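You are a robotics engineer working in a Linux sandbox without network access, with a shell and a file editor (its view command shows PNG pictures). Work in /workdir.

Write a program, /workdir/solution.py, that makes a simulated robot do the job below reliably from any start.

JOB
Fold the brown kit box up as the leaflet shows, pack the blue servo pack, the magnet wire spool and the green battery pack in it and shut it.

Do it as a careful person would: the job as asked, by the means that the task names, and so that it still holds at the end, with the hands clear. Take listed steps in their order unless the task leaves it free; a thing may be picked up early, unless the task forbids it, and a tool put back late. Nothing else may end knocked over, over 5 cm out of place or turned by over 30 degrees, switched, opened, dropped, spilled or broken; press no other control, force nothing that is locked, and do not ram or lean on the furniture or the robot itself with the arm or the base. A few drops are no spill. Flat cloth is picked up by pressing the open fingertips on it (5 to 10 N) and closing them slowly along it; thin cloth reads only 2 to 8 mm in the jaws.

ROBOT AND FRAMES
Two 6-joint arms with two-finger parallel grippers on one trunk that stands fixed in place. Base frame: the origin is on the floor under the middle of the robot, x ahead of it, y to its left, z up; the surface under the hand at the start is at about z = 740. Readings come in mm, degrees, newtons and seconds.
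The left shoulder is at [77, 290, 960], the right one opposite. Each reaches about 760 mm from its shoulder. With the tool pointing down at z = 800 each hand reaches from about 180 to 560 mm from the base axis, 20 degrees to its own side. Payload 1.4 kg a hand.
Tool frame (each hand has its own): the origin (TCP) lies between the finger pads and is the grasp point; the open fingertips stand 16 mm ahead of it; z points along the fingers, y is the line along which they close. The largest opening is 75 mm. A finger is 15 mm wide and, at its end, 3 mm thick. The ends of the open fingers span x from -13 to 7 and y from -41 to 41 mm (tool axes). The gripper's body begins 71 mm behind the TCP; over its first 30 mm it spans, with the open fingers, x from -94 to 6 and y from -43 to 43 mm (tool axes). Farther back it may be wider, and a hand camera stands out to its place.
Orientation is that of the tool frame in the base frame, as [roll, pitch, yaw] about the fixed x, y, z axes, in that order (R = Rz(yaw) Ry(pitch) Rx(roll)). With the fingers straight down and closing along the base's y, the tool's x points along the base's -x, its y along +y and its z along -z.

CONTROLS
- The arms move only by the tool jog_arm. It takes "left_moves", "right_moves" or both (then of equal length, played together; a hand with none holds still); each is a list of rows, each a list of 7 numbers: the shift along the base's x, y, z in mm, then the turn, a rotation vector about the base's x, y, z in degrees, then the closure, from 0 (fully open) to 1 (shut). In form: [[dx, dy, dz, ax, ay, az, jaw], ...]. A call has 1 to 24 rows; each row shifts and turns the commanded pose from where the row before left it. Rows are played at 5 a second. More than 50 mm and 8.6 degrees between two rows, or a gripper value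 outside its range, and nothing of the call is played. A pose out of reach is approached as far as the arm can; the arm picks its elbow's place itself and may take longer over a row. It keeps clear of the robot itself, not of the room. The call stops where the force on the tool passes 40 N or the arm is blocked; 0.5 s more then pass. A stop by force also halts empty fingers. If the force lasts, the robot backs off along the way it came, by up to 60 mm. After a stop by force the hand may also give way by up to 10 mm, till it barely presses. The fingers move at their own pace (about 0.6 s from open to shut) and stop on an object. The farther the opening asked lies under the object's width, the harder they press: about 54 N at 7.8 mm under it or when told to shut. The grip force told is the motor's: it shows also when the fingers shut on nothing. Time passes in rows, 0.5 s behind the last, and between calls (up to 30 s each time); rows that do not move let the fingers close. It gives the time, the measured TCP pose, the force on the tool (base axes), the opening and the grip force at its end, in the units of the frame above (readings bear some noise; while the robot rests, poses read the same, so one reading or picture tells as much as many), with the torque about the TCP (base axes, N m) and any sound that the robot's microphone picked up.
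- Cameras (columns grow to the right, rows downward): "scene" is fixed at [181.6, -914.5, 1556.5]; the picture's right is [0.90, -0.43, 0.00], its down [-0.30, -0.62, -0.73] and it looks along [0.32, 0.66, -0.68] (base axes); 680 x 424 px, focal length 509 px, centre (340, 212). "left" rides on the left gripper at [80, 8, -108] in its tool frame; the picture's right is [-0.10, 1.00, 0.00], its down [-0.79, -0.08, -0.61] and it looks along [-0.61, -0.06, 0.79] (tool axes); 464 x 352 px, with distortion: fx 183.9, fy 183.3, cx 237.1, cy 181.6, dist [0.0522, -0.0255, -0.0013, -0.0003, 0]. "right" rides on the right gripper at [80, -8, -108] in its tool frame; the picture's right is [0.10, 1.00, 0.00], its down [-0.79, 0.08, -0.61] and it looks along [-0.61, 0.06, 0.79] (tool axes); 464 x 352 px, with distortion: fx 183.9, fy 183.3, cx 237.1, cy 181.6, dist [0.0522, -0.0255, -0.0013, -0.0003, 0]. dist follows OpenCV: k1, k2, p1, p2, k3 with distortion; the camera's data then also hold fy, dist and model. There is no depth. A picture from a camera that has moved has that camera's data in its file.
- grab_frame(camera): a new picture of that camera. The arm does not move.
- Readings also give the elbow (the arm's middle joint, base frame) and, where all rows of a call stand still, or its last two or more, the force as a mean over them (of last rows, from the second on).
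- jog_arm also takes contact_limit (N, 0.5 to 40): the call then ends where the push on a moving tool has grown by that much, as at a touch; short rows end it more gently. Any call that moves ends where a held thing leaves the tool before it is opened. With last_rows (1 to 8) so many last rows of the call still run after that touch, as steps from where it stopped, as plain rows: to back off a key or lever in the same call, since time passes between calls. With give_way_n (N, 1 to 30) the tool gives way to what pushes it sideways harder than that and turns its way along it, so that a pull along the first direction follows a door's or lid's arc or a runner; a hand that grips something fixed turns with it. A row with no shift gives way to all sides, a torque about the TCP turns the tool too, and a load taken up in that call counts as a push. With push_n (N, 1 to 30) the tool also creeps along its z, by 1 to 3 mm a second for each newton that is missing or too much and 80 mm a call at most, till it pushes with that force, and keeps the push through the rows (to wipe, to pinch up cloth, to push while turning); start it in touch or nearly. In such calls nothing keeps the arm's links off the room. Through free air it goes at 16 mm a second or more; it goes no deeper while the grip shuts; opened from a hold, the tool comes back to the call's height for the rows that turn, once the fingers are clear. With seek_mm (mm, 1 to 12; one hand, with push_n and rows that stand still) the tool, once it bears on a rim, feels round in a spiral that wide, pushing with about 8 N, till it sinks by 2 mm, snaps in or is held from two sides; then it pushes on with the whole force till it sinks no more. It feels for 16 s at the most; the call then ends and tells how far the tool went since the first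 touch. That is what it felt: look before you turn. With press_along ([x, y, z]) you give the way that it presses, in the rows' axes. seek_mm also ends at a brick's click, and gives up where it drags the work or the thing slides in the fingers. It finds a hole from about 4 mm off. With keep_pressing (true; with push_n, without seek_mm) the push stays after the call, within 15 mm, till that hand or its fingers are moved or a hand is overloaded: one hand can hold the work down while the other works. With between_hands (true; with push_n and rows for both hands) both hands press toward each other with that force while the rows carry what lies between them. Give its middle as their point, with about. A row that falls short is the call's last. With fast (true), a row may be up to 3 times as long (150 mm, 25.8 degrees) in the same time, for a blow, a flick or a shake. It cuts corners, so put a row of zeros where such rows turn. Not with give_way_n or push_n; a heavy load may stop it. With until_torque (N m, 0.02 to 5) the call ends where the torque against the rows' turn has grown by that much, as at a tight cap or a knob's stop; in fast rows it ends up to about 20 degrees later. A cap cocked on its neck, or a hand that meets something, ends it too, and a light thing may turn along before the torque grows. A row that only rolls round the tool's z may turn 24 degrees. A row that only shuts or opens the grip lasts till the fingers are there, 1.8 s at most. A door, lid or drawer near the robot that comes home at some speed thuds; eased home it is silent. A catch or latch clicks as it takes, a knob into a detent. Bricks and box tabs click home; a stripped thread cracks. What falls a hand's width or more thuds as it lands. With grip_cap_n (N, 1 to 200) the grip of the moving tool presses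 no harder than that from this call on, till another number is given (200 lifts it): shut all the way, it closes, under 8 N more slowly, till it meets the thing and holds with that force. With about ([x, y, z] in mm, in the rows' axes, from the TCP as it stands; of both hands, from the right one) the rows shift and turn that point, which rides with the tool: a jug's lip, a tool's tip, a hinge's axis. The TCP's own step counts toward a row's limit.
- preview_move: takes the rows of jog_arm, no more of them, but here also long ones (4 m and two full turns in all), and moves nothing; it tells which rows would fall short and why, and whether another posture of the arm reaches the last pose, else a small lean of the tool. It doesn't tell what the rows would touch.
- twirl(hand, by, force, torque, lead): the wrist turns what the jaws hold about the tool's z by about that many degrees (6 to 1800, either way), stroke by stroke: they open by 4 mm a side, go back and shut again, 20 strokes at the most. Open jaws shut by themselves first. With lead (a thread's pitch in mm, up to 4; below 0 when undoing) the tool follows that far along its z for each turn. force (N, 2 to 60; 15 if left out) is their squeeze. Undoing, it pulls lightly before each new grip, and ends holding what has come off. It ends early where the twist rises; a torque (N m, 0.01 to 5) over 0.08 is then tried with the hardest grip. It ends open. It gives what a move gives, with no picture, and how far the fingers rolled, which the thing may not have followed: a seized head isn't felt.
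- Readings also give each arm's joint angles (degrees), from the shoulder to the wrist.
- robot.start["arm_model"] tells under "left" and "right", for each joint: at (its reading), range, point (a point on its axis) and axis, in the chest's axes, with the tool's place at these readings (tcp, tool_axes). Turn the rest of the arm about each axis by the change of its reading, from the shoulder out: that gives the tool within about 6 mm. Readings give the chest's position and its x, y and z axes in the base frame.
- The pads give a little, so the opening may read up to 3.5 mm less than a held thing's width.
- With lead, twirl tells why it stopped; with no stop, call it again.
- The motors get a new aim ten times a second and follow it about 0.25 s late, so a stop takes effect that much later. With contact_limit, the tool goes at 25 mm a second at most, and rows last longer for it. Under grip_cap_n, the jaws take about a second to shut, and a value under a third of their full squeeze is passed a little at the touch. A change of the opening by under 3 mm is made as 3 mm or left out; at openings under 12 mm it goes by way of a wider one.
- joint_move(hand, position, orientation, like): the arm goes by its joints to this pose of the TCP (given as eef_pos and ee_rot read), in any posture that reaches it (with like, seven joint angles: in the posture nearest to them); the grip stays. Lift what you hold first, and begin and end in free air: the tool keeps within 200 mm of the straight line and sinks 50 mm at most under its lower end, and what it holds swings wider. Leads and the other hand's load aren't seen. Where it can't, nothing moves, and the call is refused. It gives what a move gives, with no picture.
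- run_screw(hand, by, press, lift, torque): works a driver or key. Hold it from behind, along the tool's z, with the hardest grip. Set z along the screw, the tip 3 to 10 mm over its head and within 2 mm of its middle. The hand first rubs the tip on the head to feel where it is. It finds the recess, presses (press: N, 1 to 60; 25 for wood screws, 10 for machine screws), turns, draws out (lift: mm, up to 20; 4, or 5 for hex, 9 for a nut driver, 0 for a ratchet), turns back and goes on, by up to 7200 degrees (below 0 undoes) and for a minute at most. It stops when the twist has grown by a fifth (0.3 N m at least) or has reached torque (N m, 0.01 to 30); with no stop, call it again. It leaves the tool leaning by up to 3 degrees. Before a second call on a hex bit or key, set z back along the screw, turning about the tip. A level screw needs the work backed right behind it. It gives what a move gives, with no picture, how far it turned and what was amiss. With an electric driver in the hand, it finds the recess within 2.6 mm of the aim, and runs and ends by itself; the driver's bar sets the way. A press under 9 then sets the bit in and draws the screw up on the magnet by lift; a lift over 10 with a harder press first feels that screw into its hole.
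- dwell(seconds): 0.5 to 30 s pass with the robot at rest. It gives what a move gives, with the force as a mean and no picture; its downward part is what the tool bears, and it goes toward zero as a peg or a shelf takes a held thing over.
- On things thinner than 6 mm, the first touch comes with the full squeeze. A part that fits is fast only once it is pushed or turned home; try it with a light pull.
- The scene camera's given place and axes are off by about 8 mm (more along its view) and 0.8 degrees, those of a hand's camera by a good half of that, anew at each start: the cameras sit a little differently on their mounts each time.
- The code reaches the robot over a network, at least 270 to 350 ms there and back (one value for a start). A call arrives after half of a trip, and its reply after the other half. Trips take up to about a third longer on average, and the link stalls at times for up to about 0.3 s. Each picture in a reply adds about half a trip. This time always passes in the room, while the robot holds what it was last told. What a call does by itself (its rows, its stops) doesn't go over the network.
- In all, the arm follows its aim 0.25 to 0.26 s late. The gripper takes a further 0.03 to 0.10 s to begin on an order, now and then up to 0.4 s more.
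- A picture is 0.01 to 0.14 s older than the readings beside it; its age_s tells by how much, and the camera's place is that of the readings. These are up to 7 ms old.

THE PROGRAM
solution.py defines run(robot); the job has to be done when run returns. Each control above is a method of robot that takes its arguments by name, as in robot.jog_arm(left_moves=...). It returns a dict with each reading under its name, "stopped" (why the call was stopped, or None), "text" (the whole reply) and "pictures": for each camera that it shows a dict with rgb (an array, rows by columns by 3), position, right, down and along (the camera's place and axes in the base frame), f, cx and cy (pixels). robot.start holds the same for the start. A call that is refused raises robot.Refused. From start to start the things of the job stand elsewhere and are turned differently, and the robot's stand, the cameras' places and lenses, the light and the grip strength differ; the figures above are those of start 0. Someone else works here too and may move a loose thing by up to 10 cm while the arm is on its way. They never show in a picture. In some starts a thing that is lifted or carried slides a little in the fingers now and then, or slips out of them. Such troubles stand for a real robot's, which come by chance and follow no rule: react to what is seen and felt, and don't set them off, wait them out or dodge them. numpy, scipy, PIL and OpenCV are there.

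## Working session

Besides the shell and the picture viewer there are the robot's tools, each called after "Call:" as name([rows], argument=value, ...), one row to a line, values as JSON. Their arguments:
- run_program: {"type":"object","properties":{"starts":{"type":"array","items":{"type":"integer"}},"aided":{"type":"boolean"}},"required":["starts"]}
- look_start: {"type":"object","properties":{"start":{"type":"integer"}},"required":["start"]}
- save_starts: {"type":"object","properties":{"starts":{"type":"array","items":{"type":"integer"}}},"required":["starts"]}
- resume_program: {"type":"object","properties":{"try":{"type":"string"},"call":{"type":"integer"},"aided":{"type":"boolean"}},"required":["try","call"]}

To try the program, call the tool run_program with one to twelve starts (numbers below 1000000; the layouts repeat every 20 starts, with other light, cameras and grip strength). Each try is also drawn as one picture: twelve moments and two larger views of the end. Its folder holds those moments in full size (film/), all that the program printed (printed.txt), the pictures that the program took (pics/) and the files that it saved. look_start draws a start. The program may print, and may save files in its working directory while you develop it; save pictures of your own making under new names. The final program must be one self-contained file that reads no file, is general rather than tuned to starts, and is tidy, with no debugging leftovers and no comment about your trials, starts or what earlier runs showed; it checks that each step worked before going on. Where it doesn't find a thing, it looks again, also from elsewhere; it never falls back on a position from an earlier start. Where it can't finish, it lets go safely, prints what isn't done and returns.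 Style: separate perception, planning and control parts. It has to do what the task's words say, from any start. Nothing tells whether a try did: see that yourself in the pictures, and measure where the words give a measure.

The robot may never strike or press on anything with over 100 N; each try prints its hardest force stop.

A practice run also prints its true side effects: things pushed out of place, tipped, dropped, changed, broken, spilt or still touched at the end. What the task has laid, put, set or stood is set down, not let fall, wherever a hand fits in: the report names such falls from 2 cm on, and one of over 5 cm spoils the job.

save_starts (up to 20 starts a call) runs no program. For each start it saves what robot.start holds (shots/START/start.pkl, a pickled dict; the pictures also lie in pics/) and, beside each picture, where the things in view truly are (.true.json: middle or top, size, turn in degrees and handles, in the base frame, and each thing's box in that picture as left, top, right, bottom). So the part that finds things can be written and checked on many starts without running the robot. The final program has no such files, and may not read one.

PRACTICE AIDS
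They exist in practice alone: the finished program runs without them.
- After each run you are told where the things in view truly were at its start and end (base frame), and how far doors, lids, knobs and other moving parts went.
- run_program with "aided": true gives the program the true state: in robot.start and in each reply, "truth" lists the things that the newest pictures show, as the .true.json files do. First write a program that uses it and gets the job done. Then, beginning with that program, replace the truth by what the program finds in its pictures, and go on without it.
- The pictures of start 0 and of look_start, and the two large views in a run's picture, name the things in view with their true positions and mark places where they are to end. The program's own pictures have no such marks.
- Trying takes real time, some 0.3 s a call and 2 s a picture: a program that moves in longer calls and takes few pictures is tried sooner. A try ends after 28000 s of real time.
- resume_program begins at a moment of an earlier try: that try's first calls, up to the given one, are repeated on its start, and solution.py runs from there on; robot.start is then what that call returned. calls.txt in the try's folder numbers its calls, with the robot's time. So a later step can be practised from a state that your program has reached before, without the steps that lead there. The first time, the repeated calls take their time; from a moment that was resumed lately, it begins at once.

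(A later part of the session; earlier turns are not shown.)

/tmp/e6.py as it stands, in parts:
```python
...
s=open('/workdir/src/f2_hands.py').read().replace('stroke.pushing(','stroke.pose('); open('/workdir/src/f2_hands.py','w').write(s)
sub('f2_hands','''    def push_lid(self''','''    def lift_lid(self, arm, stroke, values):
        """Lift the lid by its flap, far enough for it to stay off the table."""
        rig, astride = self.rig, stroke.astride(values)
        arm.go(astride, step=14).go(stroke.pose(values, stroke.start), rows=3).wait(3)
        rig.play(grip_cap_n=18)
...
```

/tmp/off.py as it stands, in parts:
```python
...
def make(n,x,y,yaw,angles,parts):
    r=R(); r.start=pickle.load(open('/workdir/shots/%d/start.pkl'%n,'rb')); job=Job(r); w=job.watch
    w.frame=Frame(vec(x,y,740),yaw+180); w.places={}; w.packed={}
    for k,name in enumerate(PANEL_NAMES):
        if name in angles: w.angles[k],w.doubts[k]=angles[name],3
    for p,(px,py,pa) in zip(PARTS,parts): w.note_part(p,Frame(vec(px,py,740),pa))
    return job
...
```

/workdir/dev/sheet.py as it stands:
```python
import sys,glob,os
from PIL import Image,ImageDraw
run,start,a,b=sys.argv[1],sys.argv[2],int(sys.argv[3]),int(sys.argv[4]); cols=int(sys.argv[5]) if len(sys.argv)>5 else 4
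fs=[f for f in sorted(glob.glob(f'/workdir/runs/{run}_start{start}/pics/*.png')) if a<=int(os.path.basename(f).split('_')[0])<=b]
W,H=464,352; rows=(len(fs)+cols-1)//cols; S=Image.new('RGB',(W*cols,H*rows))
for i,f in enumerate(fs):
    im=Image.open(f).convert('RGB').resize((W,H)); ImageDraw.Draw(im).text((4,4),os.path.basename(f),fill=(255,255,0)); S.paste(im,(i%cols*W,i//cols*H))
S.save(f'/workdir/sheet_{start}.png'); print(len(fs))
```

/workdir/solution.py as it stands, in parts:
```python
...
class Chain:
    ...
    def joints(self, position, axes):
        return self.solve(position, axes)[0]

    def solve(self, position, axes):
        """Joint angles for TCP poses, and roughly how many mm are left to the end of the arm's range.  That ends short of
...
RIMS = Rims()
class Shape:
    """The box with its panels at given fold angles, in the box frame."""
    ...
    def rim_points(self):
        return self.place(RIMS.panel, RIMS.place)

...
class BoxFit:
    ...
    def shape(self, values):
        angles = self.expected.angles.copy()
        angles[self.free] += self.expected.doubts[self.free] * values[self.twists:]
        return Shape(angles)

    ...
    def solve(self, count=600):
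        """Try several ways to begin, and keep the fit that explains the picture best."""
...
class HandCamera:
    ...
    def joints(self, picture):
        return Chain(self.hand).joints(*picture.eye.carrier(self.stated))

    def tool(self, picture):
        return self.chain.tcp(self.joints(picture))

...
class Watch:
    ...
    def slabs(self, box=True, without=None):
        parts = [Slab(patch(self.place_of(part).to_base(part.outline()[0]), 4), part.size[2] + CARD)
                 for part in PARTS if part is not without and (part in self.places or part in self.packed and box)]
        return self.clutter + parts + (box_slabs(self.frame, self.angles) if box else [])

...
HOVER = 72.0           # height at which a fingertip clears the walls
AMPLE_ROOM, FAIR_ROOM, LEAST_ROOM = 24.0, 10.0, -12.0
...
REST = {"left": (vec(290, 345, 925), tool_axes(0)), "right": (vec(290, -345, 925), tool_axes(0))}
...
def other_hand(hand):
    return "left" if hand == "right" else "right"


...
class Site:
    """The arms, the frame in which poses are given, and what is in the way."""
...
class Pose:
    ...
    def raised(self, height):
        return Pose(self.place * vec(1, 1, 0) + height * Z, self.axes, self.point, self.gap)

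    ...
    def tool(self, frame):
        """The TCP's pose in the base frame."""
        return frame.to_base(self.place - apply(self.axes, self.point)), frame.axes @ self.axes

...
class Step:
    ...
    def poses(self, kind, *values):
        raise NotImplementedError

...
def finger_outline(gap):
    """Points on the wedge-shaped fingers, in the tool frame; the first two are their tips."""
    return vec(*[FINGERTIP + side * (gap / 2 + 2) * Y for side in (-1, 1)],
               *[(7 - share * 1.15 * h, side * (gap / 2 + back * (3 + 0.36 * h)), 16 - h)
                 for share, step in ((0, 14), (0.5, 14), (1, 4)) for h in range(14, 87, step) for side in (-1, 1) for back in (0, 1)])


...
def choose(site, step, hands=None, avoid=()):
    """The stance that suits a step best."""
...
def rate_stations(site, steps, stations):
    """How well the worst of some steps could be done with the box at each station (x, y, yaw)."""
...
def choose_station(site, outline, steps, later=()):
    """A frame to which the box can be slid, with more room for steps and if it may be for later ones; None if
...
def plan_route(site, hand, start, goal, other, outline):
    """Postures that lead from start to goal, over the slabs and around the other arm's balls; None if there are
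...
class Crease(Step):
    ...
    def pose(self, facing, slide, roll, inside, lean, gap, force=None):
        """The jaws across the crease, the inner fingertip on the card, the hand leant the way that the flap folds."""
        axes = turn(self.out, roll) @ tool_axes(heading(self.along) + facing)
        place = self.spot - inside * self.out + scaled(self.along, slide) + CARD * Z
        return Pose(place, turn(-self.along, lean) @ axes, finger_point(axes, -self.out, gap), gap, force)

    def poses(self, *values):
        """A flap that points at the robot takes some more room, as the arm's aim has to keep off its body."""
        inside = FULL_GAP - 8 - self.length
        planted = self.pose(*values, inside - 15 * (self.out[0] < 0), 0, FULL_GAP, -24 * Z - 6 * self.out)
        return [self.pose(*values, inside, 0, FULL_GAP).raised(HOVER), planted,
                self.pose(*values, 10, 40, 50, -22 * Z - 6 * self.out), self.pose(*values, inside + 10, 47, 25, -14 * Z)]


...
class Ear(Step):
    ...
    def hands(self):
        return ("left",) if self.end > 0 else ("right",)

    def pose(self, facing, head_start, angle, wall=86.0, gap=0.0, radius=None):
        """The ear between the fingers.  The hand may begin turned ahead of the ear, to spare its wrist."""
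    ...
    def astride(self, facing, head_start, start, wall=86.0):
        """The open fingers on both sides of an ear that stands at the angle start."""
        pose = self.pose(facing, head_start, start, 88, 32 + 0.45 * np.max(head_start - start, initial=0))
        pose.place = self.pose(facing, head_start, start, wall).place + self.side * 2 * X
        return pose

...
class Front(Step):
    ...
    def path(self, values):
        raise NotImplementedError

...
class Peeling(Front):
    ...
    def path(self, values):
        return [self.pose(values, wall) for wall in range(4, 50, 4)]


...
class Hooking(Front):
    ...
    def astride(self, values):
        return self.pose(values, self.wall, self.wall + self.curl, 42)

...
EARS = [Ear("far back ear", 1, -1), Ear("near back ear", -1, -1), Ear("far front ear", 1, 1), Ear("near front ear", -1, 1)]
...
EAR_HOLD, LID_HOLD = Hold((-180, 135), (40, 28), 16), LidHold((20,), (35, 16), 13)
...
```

View /workdir/sheet_151.png

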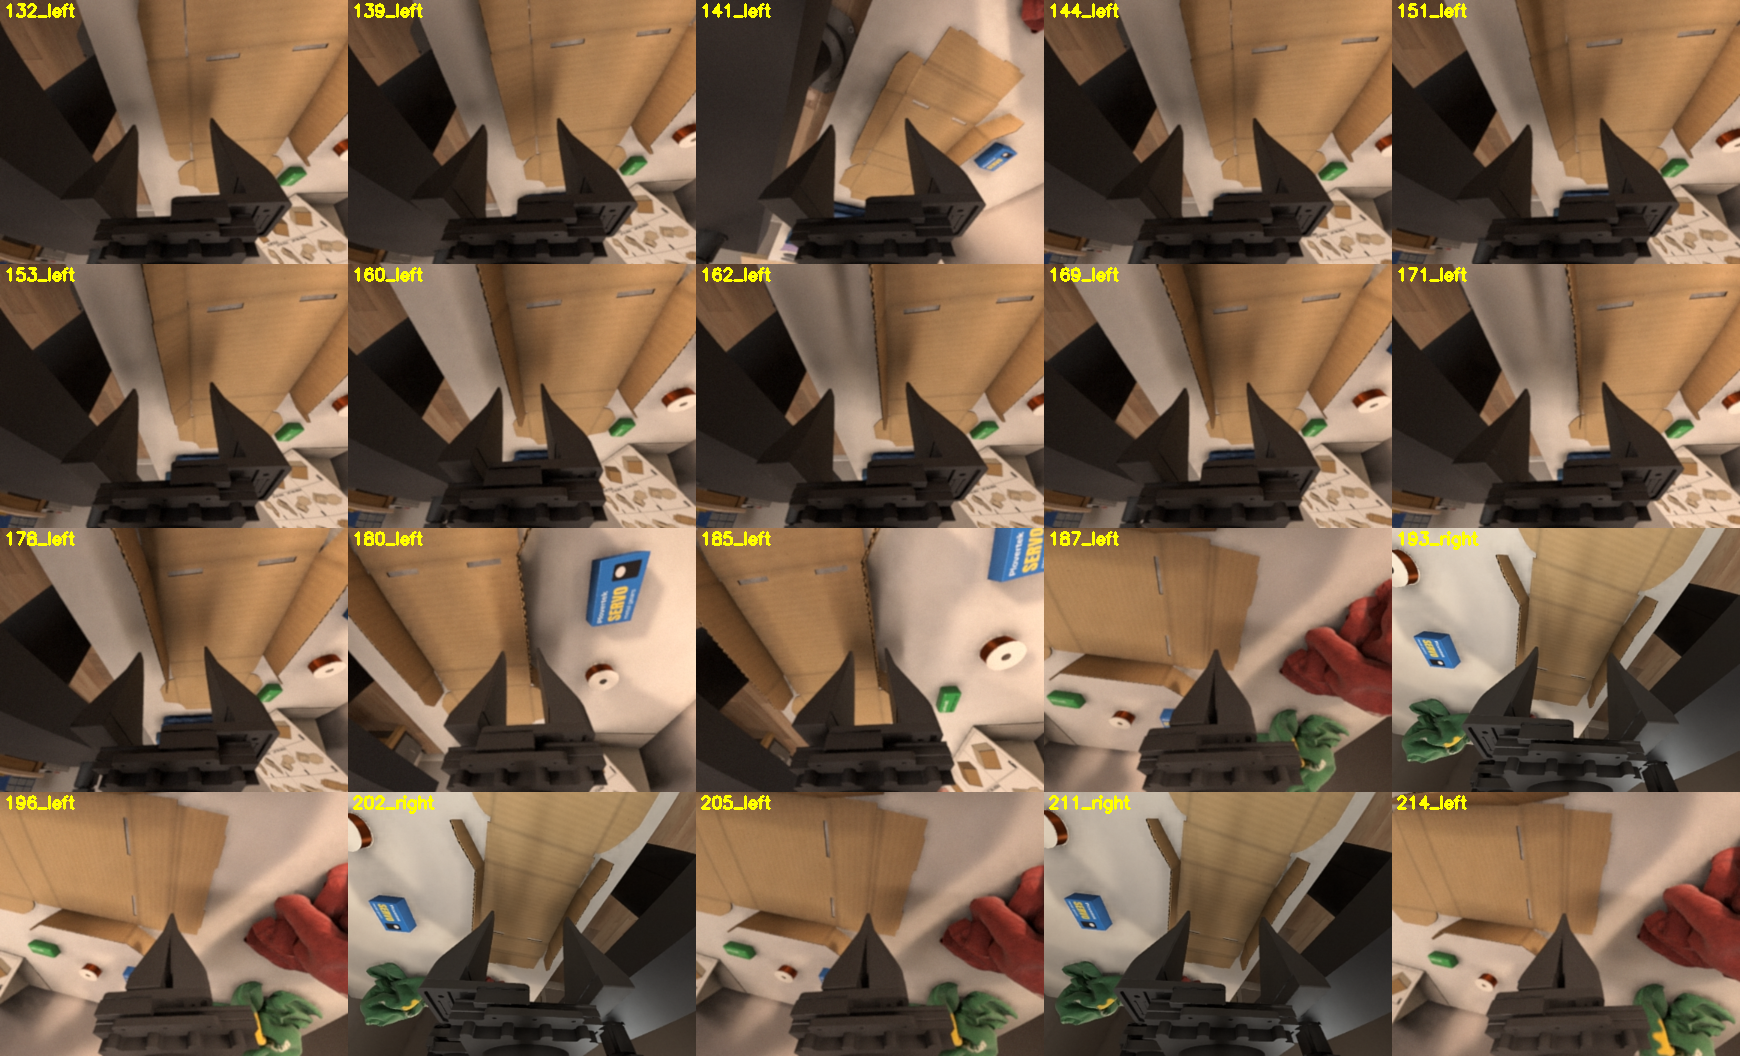

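View /workdir/sheet_143.png

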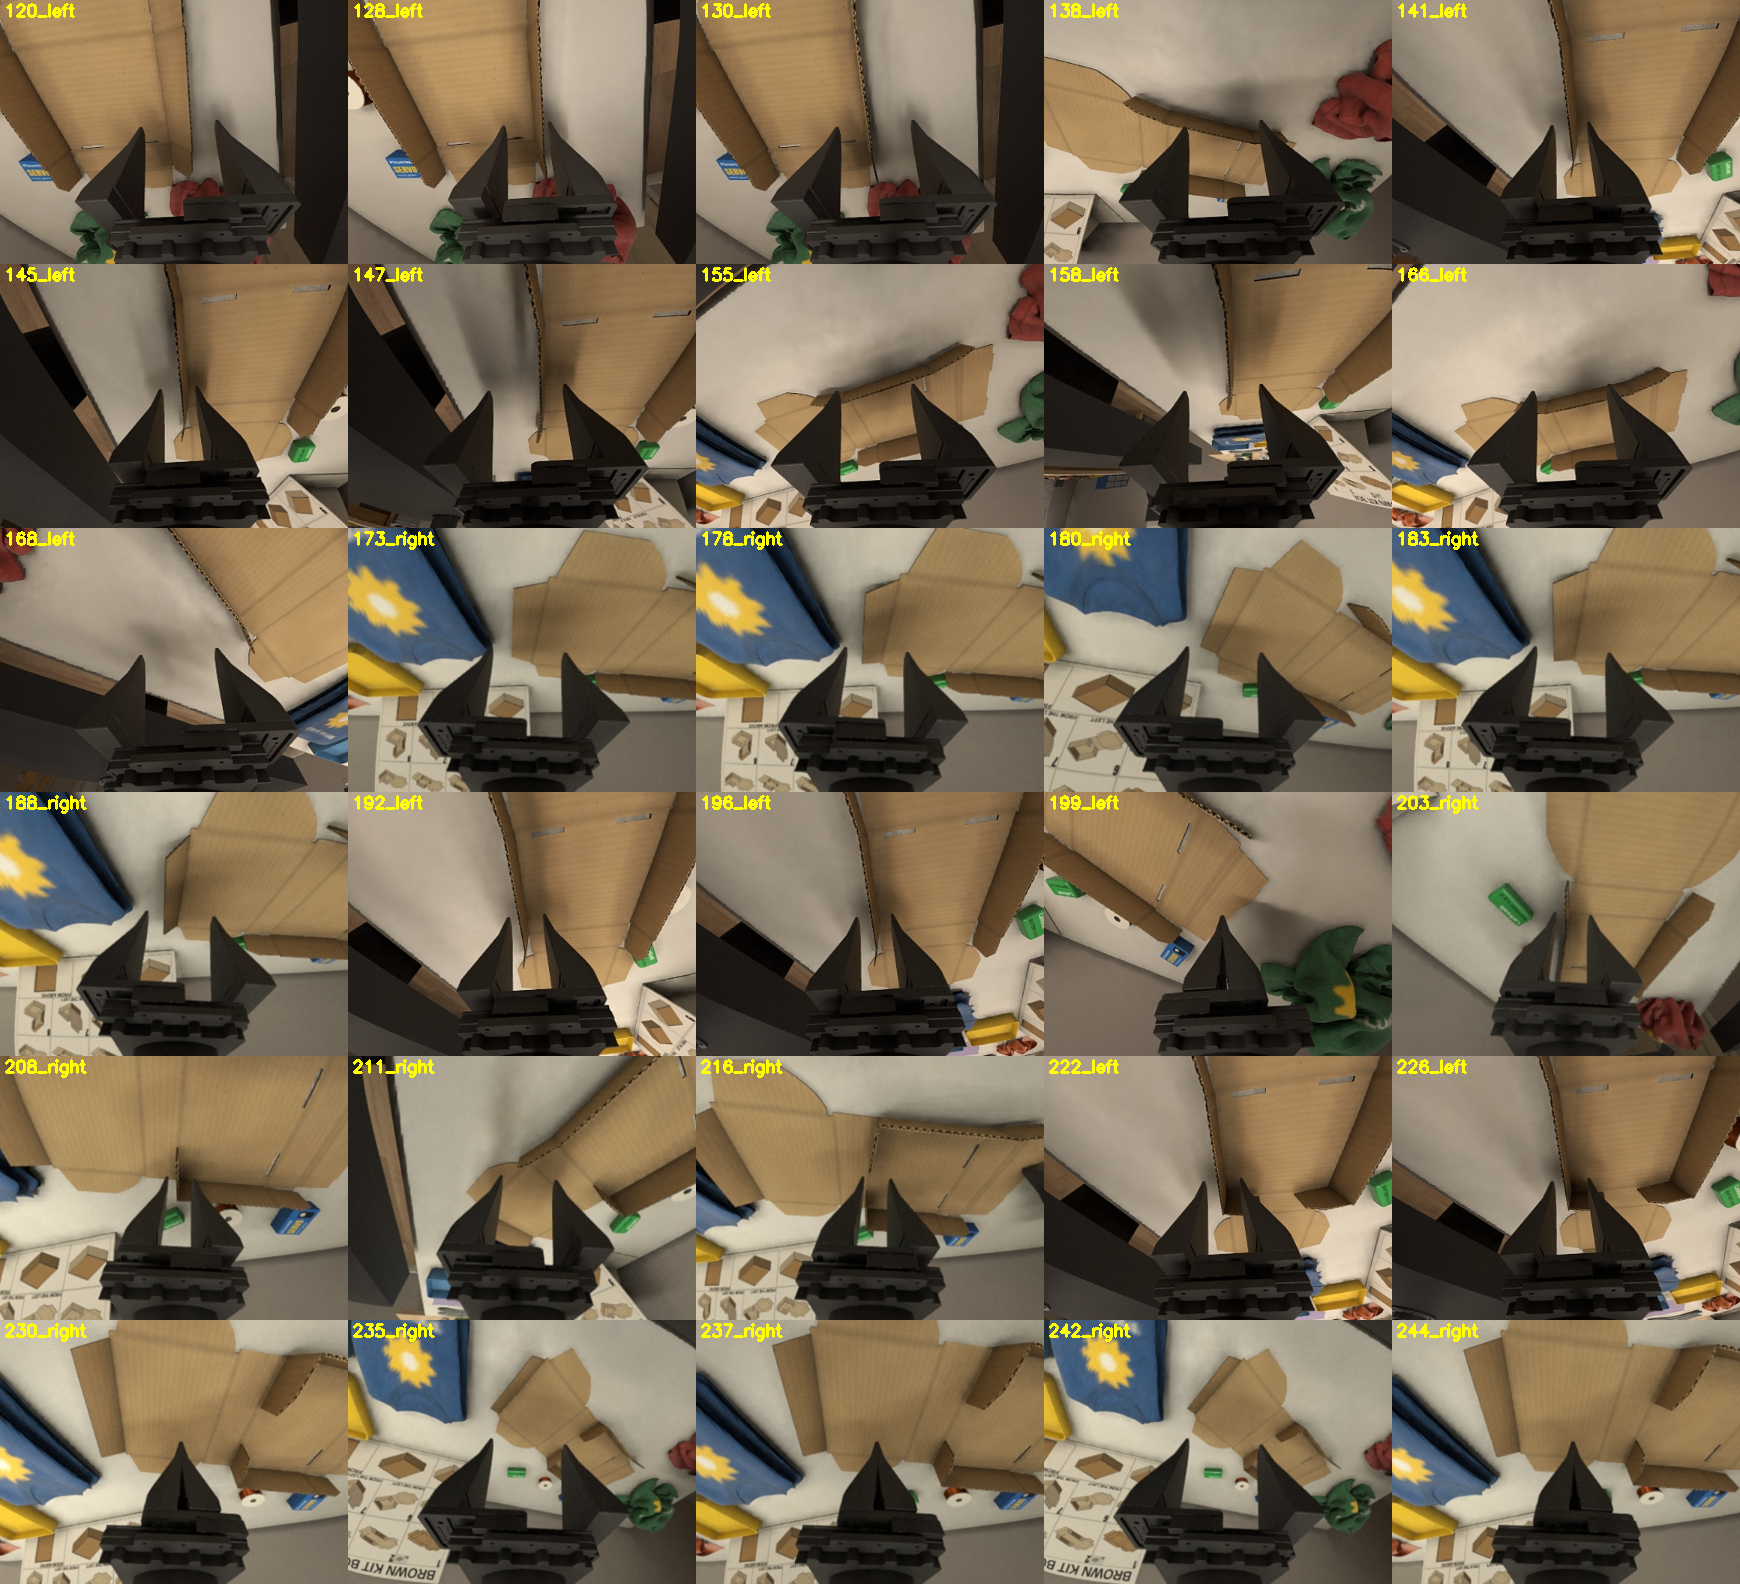

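```bash
cd /workdir && sed -n '/^def rate_stations/,/^def choose_station/p' solution.py; sed -n '/^class Arm:/,/def go(/p' solution.py | head -70; grep -n "def slabs" -A14 solution.py
cat > /tmp/off2.py <<'EOF'
import sys; sys.path.insert(0,'/tmp')
from off import *
def route(job,ear,later,start):
    site=job.site(); hand=ear.hands[0]; fr=job.watch.frame
    first,*others=[choose(site,d,[hand]) for d in (ear,*later) if hand in d.hands]
    balls=np.vstack([s.balls for s in (first,*[o for o in others if o.room>FAIR_ROOM])])
    h=choose(job.site(box=True),EAR_HOLD,[other_hand(hand)],balls)
    hc=job.watch.chains[other_hand(hand)]; hb=hc.balls(hc.joints(*EAR_HOLD.poses(*h.values)[1].tool(fr)))
    st=choose(site,ear,[hand],hb); pose=ear.astride(*st.values,start).raised(HOVER); ch=job.watch.chains[hand]
    goal,reach=ch.solve(*pose.tool(fr))
    r=plan_route(Site({hand:ch},fr,job.watch.slabs()),hand,ch.joints(*REST[hand]),goal,hb,finger_outline(pose.gap))
    return 'room %.0f holder %.0f with holder %.0f reach %.0f route %s rate %.0f'%(first.room,h.room,st.room,reach,r is not None,rate_stations(site,[ear],np.r_[fr.origin[:2],fr.yaw][None])[0]),st.values
if __name__=='__main__':
  if sys.argv[1]=='151':
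    for x,y,yaw in ((340,109,-179),(345,112,-179),(335,70,-179),(320,40,-175)):
        job=make(11,x,y,yaw,{'far side':89,'near side':86,'far back ear':-25,'near back ear':-25,'far front ear':-36,'near front ear':-8},[(576,175,99),(606,42,34),(553,-61,89)])
        for start in (-10,-25,-40): print(x,y,yaw,start,route(job,EARS[0],EARS[1:2],start),flush=True)
  else:
    job=make(3,441,34,154,{'far side':84,'near side':84,'flap':54,'near front ear':-12,'far back ear':84,'near back ear':84},[(628,87,160),(587,-29,-68),(569,-139,-75)]); w=job.watch
    print(route(job,EARS[2],EARS[3:],-12))
    goal=choose_station(job.site(),Shape(w.angles).rim_points()[RIMS.crease==0][::3],[EARS[2]],EARS[3:]); print('goal',goal and (goal.origin,goal.yaw))
EOF
(timeout 50 python /tmp/off2.py 151 > /tmp/a 2>&1 & timeout 50 python /tmp/off2.py 143 > /tmp/b 2>&1; wait); cat /tmp/a /tmp/b
```

```text
def rate_stations(site, steps, stations):
    """How well the worst of some steps could be done with the box at each station (x, y, yaw)."""
    site = Site(site.chains, station_frame(stations), site.slabs)
    merits = [np.full(len(stations), AMPLE_ROOM)]
    for step in steps:
        low, _, high, _ = vec(*step.ranges).T
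        shares = np.stack([np.arange(12) / 11, (np.arange(12) * 0.382 + 0.5) % 1], -1)
        values = low + (high - low) * shares[:, ::-1][:, -len(low):]
        merits.append(np.max([step.trust(hand, kind, room_for(site, step, hand, kind, values) - step.cost(values))
                              for hand in step.hands for kind in step.kinds], (0, 2)))
    return np.min(merits, 0)


def station_frame(stations):
    return Frame((stations * vec(1, 1, 0) + TABLE_Z * Z)[..., None, :], stations[..., 2:])


def choose_station(site, outline, steps, later=()):
class Arm:
    """Collects the rows of one arm.  Places, axes and forces are given in self.frame, the box frame as this
    arm's own camera last saw it.  The aim is set off from the goal by what friction and the force take."""

    def __init__(self, rig, chain):
        self.rig, self.chain, self.hand, self.nominal = rig, chain, chain.hand, Chain(chain.hand)
        self.frame, self.point, self.gap = BASE, FINGERTIP, FULL_GAP
        self.load = NOTHING
        self.lag_up, self.lag_down = JOINT_FRICTION.copy(), -JOINT_FRICTION
        self.take_up()
        self.unsure = True

    def take_up(self, command=None):
        """Start anew from the measured pose.  The command is the robot's commanded pose, in its own reckoning."""
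        self.q = self.read_joints()
        self.position, self.axes = self.chain.tcp(self.q)
        self.command = command or read_pose(self.rig.reading, self.hand)
        self.lag = self.nominal.joints(*self.command) - self.q
        self.force, self.torque, self.rows, self.unsure = ZERO, ZERO, [], False
        self.aim = (*self.command, self.closure)

    def read_joints(self):
        return self.nominal.joints(*read_pose(self.rig.reading, self.hand))

    def measured(self):
        return self.chain.tcp(self.read_joints())

    @property
    def balls(self):
        return self.chain.balls(self.q)

    @property
    def outlines(self):
        """Its balls as the arm is meant to stand, as it stands and as it is aimed."""
        return self.chain.balls(np.stack([self.q, self.read_joints(), self.nominal.joints(*self.command)])[:, None])

    @property
    def tip(self):
        position, axes = self.measured()
        return self.frame.from_base(position + axes @ self.point)

    @property
    def attitude(self):
        return self.frame.axes.T @ self.measured()[1]

    @property
    def goal(self):
        return self.frame.from_base(self.position + self.axes @ self.point)

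    @property
    def width(self):
        return self.rig.reading[self.hand + "_gripper_width"]

    @property
    def closure(self):
        return 1.0 if len(self.load) else np.clip(1 - self.gap / FULL_GAP, 0, 1)

    def move(self, place=None, axes=None, force=None, gap=None, point=None, torque=None, rows=None, step=25.0):
        """Take the working point straight to a place while all else (the torque is in N mm) changes evenly."""
        start = (self.position + self.axes @ self.point, self.force, self.torque, self.point, self.gap)
        end = (None if place is None else self.frame.to_base(place), None if force is None else self.frame.axes @ force,
               None if torque is None else self.frame.axes @ torque, point, gap)
        change = [0 * a if b is None else b - a for a, b in zip(start, end)]
        axes0, spin = self.axes, ZERO if axes is None else turn_of(self.frame.axes @ axes @ self.axes.T)
        rows = rows or int(np.ceil(max(norm(change[0]) / step, norm(spin) / 6, norm(change[1]) / 8, 1)))
        for share in np.arange(1, rows + 1) / rows:
            place, self.force, self.torque, self.point, self.gap = (a + share * b for a, b in zip(start, change))
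            self.axes = turn(spin, share) @ axes0
            self.position = place - self.axes @ self.point
            self.add_row(self.chain.joints(self.position, self.axes))
932:    def slabs(self, box=True, without=None):
933-        parts = [Slab(patch(self.place_of(part).to_base(part.outline()[0]), 4), part.size[2] + CARD)
934-                 for part in PARTS if part is not without and (part in self.places or part in self.packed and box)]
935-        return self.clutter + parts + (box_slabs(self.frame, self.angles) if box else [])
936-
937-    def guess_frame(self, pictures):
938-        """A first frame for the flat blank, from a picture of the scene camera."""
939-        picture = pictures[-1].tint(Palette.learn(pictures))
940-        eye = picture.eye.from_base(Frame(vec(380, 30, TABLE_Z), 0.0))
941-        seen = BoxFit(picture, Sighting(eye, pose_play(eye, 60, 17, 6, 0.6), self.angles, self.doubts)).solve(6000)
942-        spin = picture.eye.axes @ seen.eye.axes.T
943-        ray = spin @ -seen.eye.place
944-        return Frame(picture.eye.place + ray * (TABLE_Z - picture.eye.place[2]) / ray[2], heading(spin @ X)), seen.good
945-
946-    def survey(self, scene, pictures):
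Traceback (most recent call last):
  File "/tmp/off2.py", line 17, in <module>
    for start in (-10,-25,-40): print(x,y,yaw,start,route(job,EARS[0],EARS[1:2],start),flush=True)
                                                    ~~~~~^^^^^^^^^^^^^^^^^^^^^^^^^^^^^
  File "/tmp/off2.py", line 9, in route
    st=choose(site,ear,[hand],hb); pose=ear.astride(*st.values,start).raised(HOVER); ch=job.watch.chains[hand]
  File "/workdir/solution.py", line 1166, in choose
    options = [(*search(lambda values: room_for(site, step, hand, kind, values, avoid) - step.cost(values), low, high, 20 + 20 * len(low)),
                 ~~~~~~^^^^^^^^^^^^^^^^^^^^^^^^^^^^^^^^^^^^^^^^^^^^^^^^^^^^^^^^^^^^^^^^^^^^^^^^^^^^^^^^^^^^^^^^^^^^^^^^^^^^^^^^^^^^^^^^^^^
  File "/workdir/solution.py", line 120, in search
    merits = merit(values)
  File "/workdir/solution.py", line 1166, in <lambda>
    options = [(*search(lambda values: room_for(site, step, hand, kind, values, avoid) - step.cost(values), low, high, 20 + 20 * len(low)),
                                       ~~~~~~~~^^^^^^^^^^^^^^^^^^^^^^^^^^^^^^^^^^^^^^^
  File "/workdir/solution.py", line 1158, in room_for
    rooms += tuple(room_between(own, other[:, None]).min(0) for own in balls for other in avoid)
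             ~~~~~^^^^^^^^^^^^^^^^^^^^^^^^^^^^^^^^^^^^^^^^^^^^^^^^^^^^^^^^^^^^^^^^^^^^^^^^^^^^^^
  File "/workdir/solution.py", line 1158, in <genexpr>
    rooms += tuple(room_between(own, other[:, None]).min(0) for own in balls for other in avoid)
                   ~~~~~~~~~~~~^^^^^^^^^^^^^^^^^^^^^
  File "/workdir/solution.py", line 230, in room_between
    gap = (np.sqrt(np.abs(square)) - BALL_REACH).min((-1, -2))
           ~~~~~~~~~~~~~~~~~~~~~~~~^~~~~~~~~~~~
ValueError: operands could not be broadcast together with shapes (2,80,46,3) (46,46) 
Traceback (most recent call last):
  File "/tmp/off2.py", line 20, in <module>
    print(route(job,EARS[2],EARS[3:],-12))
          ~~~~~^^^^^^^^^^^^^^^^^^^^^^^^^^
  File "/tmp/off2.py", line 9, in route
    st=choose(site,ear,[hand],hb); pose=ear.astride(*st.values,start).raised(HOVER); ch=job.watch.chains[hand]
  File "/workdir/solution.py", line 1166, in choose
    options = [(*search(lambda values: room_for(site, step, hand, kind, values, avoid) - step.cost(values), low, high, 20 + 20 * len(low)),
                 ~~~~~~^^^^^^^^^^^^^^^^^^^^^^^^^^^^^^^^^^^^^^^^^^^^^^^^^^^^^^^^^^^^^^^^^^^^^^^^^^^^^^^^^^^^^^^^^^^^^^^^^^^^^^^^^^^^^^^^^^^
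  File "/workdir/solution.py", line 120, in search
    merits = merit(values)
  File "/workdir/solution.py", line 1166, in <lambda>
    options = [(*search(lambda values: room_for(site, step, hand, kind, values, avoid) - step.cost(values), low, high, 20 + 20 * len(low)),
                                       ~~~~~~~~^^^^^^^^^^^^^^^^^^^^^^^^^^^^^^^^^^^^^^^
  File "/workdir/solution.py", line 1158, in room_for
    rooms += tuple(room_between(own, other[:, None]).min(0) for own in balls for other in avoid)
             ~~~~~^^^^^^^^^^^^^^^^^^^^^^^^^^^^^^^^^^^^^^^^^^^^^^^^^^^^^^^^^^^^^^^^^^^^^^^^^^^^^^
  File "/workdir/solution.py", line 1158, in <genexpr>
    rooms += tuple(room_between(own, other[:, None]).min(0) for own in balls for other in avoid)
                   ~~~~~~~~~~~~^^^^^^^^^^^^^^^^^^^^^
  File "/workdir/solution.py", line 230, in room_between
    gap = (np.sqrt(np.abs(square)) - BALL_REACH).min((-1, -2))
           ~~~~~~~~~~~~~~~~~~~~~~~~^~~~~~~~~~~~
ValueError: operands could not be broadcast together with shapes (2,80,46,3) (46,46) 
```

```bash
cd /workdir && sed -i 's/st=choose(site,ear,\[hand\],hb)/st=choose(site,ear,[hand],hb[None,None])/' /tmp/off2.py; (timeout 50 python /tmp/off2.py 151 > /tmp/a 2>&1 & timeout 50 python /tmp/off2.py 143 > /tmp/b 2>&1; wait); tail -14 /tmp/a; tail -5 /tmp/b; sed -n '/^class Ear(/,/^class /p' solution.py; sed -n '1148,1172p' solution.py
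```

```text
340 109 -179 -10 ('room 5 holder 24 with holder 5 reach -6 route True rate 5', (90, array(0.)))
340 109 -179 -25 ('room 5 holder 24 with holder 5 reach -17 route True rate 5', (90, array(0.)))
340 109 -179 -40 ('room 5 holder 24 with holder 5 reach -29 route True rate 5', (90, array(0.)))
345 112 -179 -10 ('room -2 holder 24 with holder -2 reach -12 route True rate -2', (90, array(0.)))
345 112 -179 -25 ('room -2 holder 24 with holder -2 reach -23 route True rate -2', (90, array(0.)))
345 112 -179 -40 ('room -2 holder 24 with holder -2 reach -35 route True rate -2', (90, array(0.)))
335 70 -179 -10 ('room 24 holder 24 with holder 24 reach 29 route True rate 24', (90, array(0.)))
335 70 -179 -25 ('room 24 holder 24 with holder 24 reach 17 route True rate 24', (90, array(0.)))
335 70 -179 -40 ('room 24 holder 24 with holder 24 reach -1 route True rate 24', (90, array(0.)))
320 40 -175 -10 ('room 24 holder 24 with holder 24 reach 50 route True rate 24', (90, array(0.)))
320 40 -175 -25 ('room 24 holder 24 with holder 24 reach 38 route True rate 24', (90, array(0.)))
320 40 -175 -40 ('room 24 holder 24 with holder 24 reach 25 route True rate 24', (90, array(0.)))
('room -41 holder 24 with holder -41 reach -55 route True rate -41', (-90, array(0.)))
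goal (array([394.91262798,  73.1141913 , 740.        ]), np.float64(-21.996016875913238))
class Ear(Step):
    """An ear of a standing side wall; side and end tell at which corner of the box."""
    panel: str
    side: int
    end: int
    kinds, ranges = (90, -90), ((0, 0, 45, 10),)

    @property
    def wall(self):
        return PANELS[self.panel].parent

    @property
    def hands(self):
        return ("left",) if self.end > 0 else ("right",)

    def pose(self, facing, head_start, angle, wall=86.0, gap=0.0, radius=None):
        """The ear between the fingers.  The hand may begin turned ahead of the ear, to spare its wrist."""
        sense = self.side * self.end
        tilt = turn(self.side * Y, 90 - wall)
        radius = radius or (42 if self.end * facing > 0 else 50)
        place = vec(0, self.end * 71.2, 29) + apply(turn(Z, sense * angle), self.end * radius * Y)
        axes = tool_axes(facing + sense * np.maximum(min(angle, 158), head_start))
        return Pose(vec(self.side * 84, 0, 0) + apply(tilt, place), tilt @ axes, FINGERTIP, gap)

    def astride(self, facing, head_start, start, wall=86.0):
        """The open fingers on both sides of an ear that stands at the angle start."""
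        pose = self.pose(facing, head_start, start, 88, 32 + 0.45 * np.max(head_start - start, initial=0))
        pose.place = self.pose(facing, head_start, start, wall).place + self.side * 2 * X
        return pose

    def poses(self, *values):
        return [self.astride(*values, 0).raised(HOVER)] + [self.pose(*values, angle) for angle in (0, 45, 75, 105, 135, EAR_OVERFOLD)]


HOOKED = 48.0    # with so much curl, the inner wall can be pressed down from above


def radial(angle):
    """Along a panel at the front that stands at this angle."""
    return vec(0, cos(angle), sin(angle))


@dataclass(frozen=True)
class Front(Step):
    if pose.load is not None:
        clearance = np.minimum(clearance, room_to_slabs(site.slabs, site.frame.to_base(pose.load)))
    lead = norm(chain.tcp(aim)[0] - position)
    rooms = [reach + 10, joint_room(aim), *room_to_shelf(balls), AMPLE_ROOM + (MOST_LEAD - 15 - lead) / 4, 12 + 2 * clearance]
    return np.min(rooms, 0), balls


def room_for(site, step, hand, kind, values, avoid=()):
    """The room that a step leaves for a stack of values; avoid lists the other arm's balls in its poses."""
    rooms, balls = zip(*[assess(site, hand, pose) for pose in step.poses(kind, *values.T)])
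    rooms += tuple(room_between(own, other[:, None]).min(0) for own in balls for other in avoid)
    return np.minimum(reduce(np.minimum, rooms), AMPLE_ROOM)


def choose(site, step, hands=None, avoid=()):
    """The stance that suits a step best."""
    site = Site(site.chains, site.frame, site.slabs + step.obstacles(site.frame))
    low, _, high, _ = vec(*step.ranges).T
    options = [(*search(lambda values: room_for(site, step, hand, kind, values, avoid) - step.cost(values), low, high, 20 + 20 * len(low)),
                hand, kind) for hand in hands or step.hands for kind in step.kinds]
    found, _, hand, kind = max(options, key=lambda option: step.trust(*option[2:], option[1]))
    values = (kind, *map(np.asarray, found))
    return Stance(hand, values, room_for(site, step, hand, kind, found[None], avoid)[0],
                  np.array([assess(site, hand, pose)[1] for pose in step.poses(*values)]))
```

```bash
cd /workdir && cmp solution.py old/solution_098.py && echo "same as tried"; grep -n "open(\|pickle\|truth\|SPY\|print(" solution.py; ls runs/098_start141/film | tr '\n' ' '; for s in 140 141 144 146 147 148 152 155 157 158; do echo -n "$s:[$(cat runs/098_start$s/printed.txt)] "; done; python - <<'EOF'
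import glob,cv2,numpy as np,os
S=(140,141,144,146,147,148,152,155,157,158)
def score(im):
    h=cv2.cvtColor(im,cv2.COLOR_BGR2HSV); H,Sa,V=[h[...,i].astype(int) for i in range(3)]
    card=((H>8)&(H<24)&(Sa>70)&(V>50)).astype(np.uint8); near=cv2.blur(card.astype(np.float32),(61,61))>0.45
    g=((H>50)&(H<85)&(Sa>110)&near).sum(); b=((H>98)&(H<115)&(Sa>130)&(V>70)&near).sum()
    return min(g,b)
ims=[];ends=[]
for s in S:
    fs=sorted(glob.glob('runs/098_start%d/pics/*.png'%s)); fs=fs[int(len(fs)*0.75):]
    f=max(fs,key=lambda f:score(cv2.imread(f))); im=cv2.resize(cv2.imread(f),(380,288)); cv2.putText(im,'%d %s'%(s,os.path.basename(f)[:-4]),(4,16),0,0.55,(0,255,255),2); ims.append(im)
    e=sorted(glob.glob('runs/098_start%d/film/*'%s),key=os.path.getmtime); e=sorted(x for x in e if x.endswith(('png','jpg')))[-1]
    im=cv2.imread(e); h,w=im.shape[:2]; im=cv2.resize(im[int(h*.15):int(h*.9),int(w*.1):int(w*.72)],(380,288)); cv2.putText(im,'%d %s'%(s,os.path.basename(e)),(4,16),0,0.55,(0,255,255),2); ends.append(im)
cv2.imwrite('sheet_ok.png',np.vstack([np.hstack(ims[:5]),np.hstack(ends[:5]),np.hstack(ims[5:]),np.hstack(ends[5:])]))
EOF
```

```text
same as tried
2807:        print("Not done: %s.  Cause: %s." % (", ".join(step[0] for step in steps), trouble))
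2813:        print("The hands are not back at rest: %s." % stop)
00_0s.png 01_38s.png 02_80s.png 03_115s.png 04_176s.png 05_250s.png 06_352s.png 07_498s.png 08_689s.png 09_812s.png 10_958s.png 11_1092s.png 140:[] 141:[] 144:[] 146:[] 147:[] 148:[] 152:[] 155:[] 157:[] 158:[] 
```

View /workdir/sheet_ok.png

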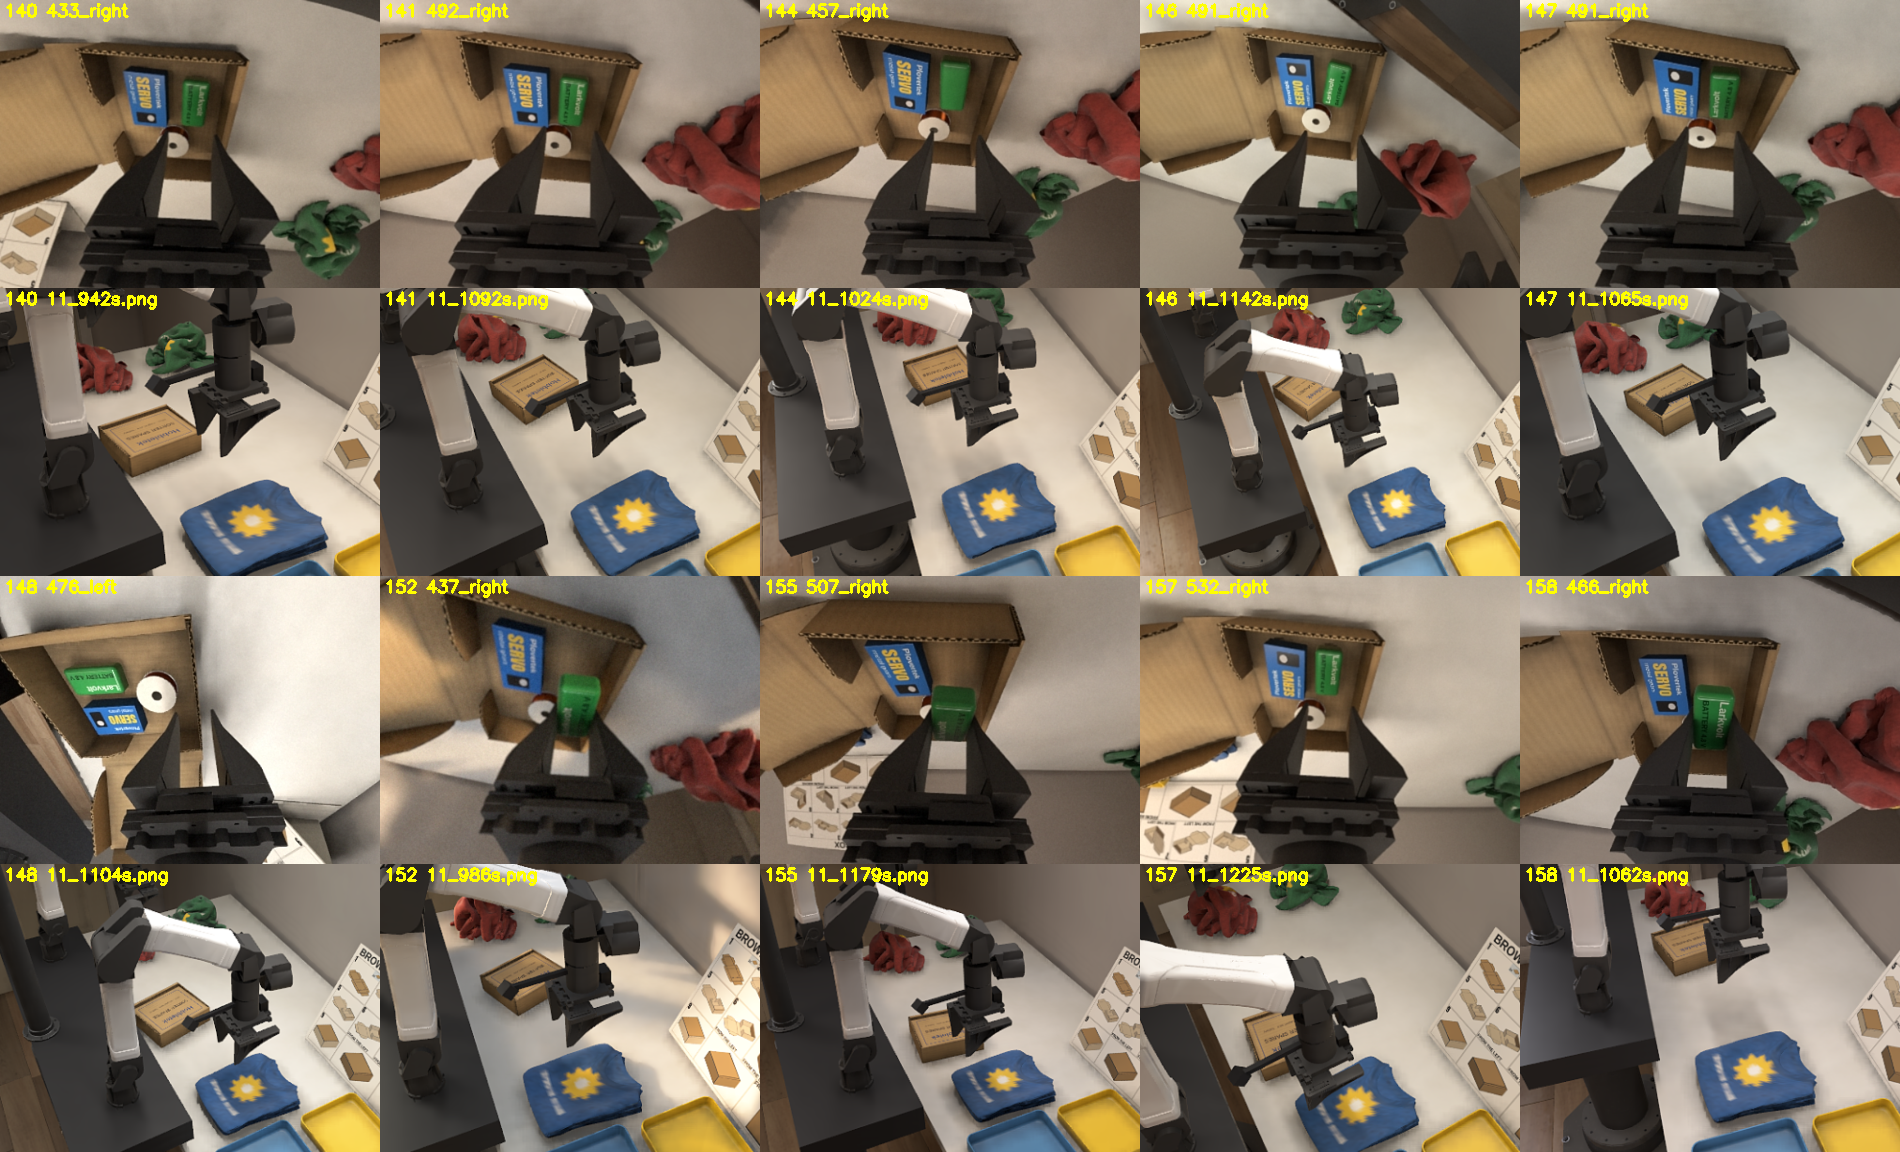

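```bash
cd /workdir && python dev/sheet.py 098 152 438 465 4 && python -c "import solution; print('imports')"
```

```text
6
imports
```

View /workdir/sheet_152.png

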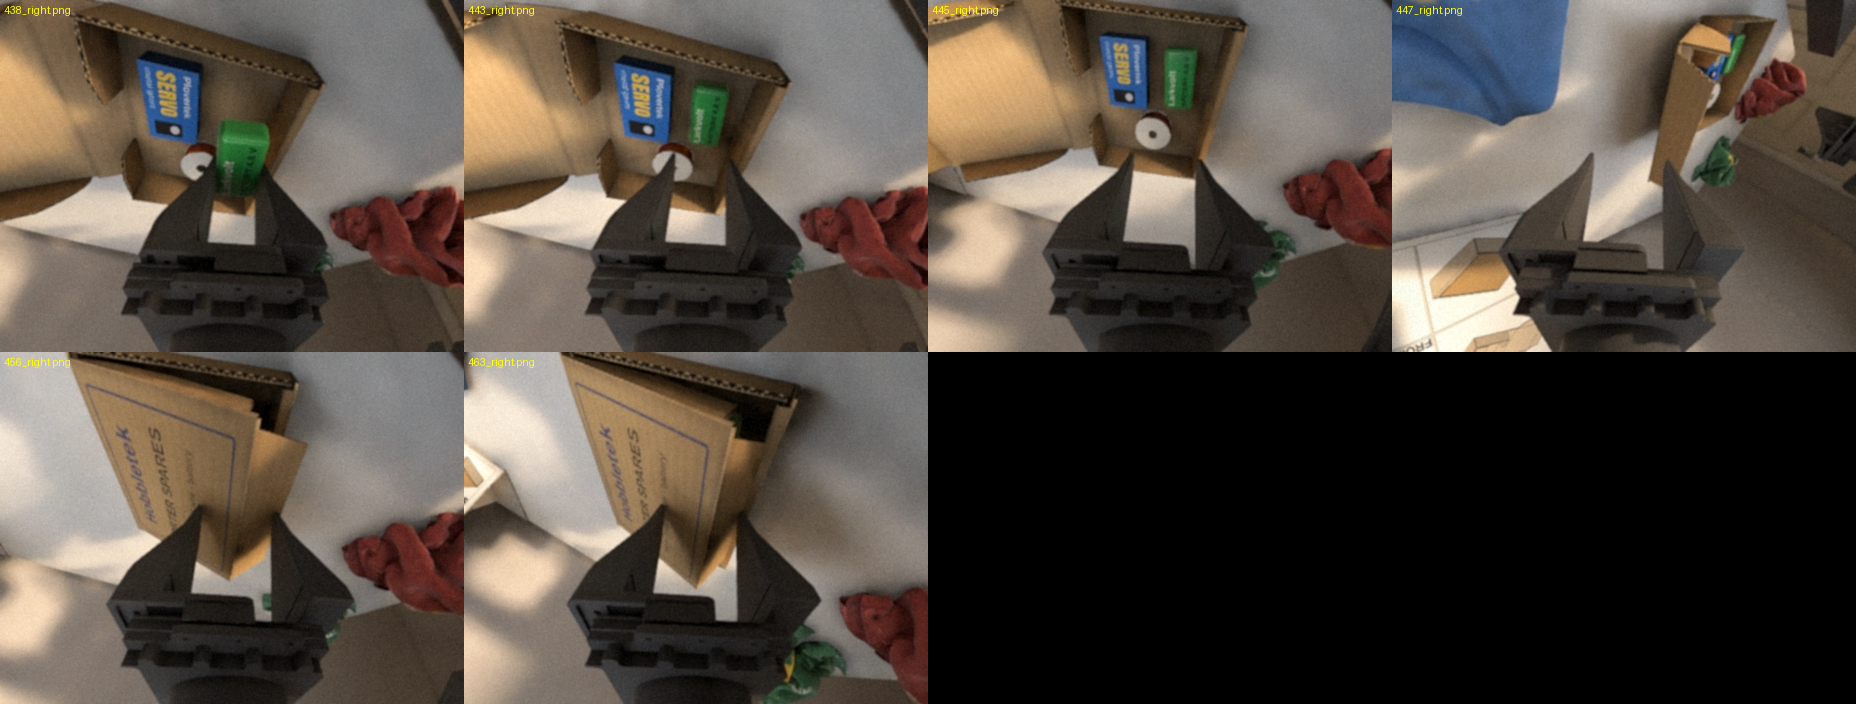

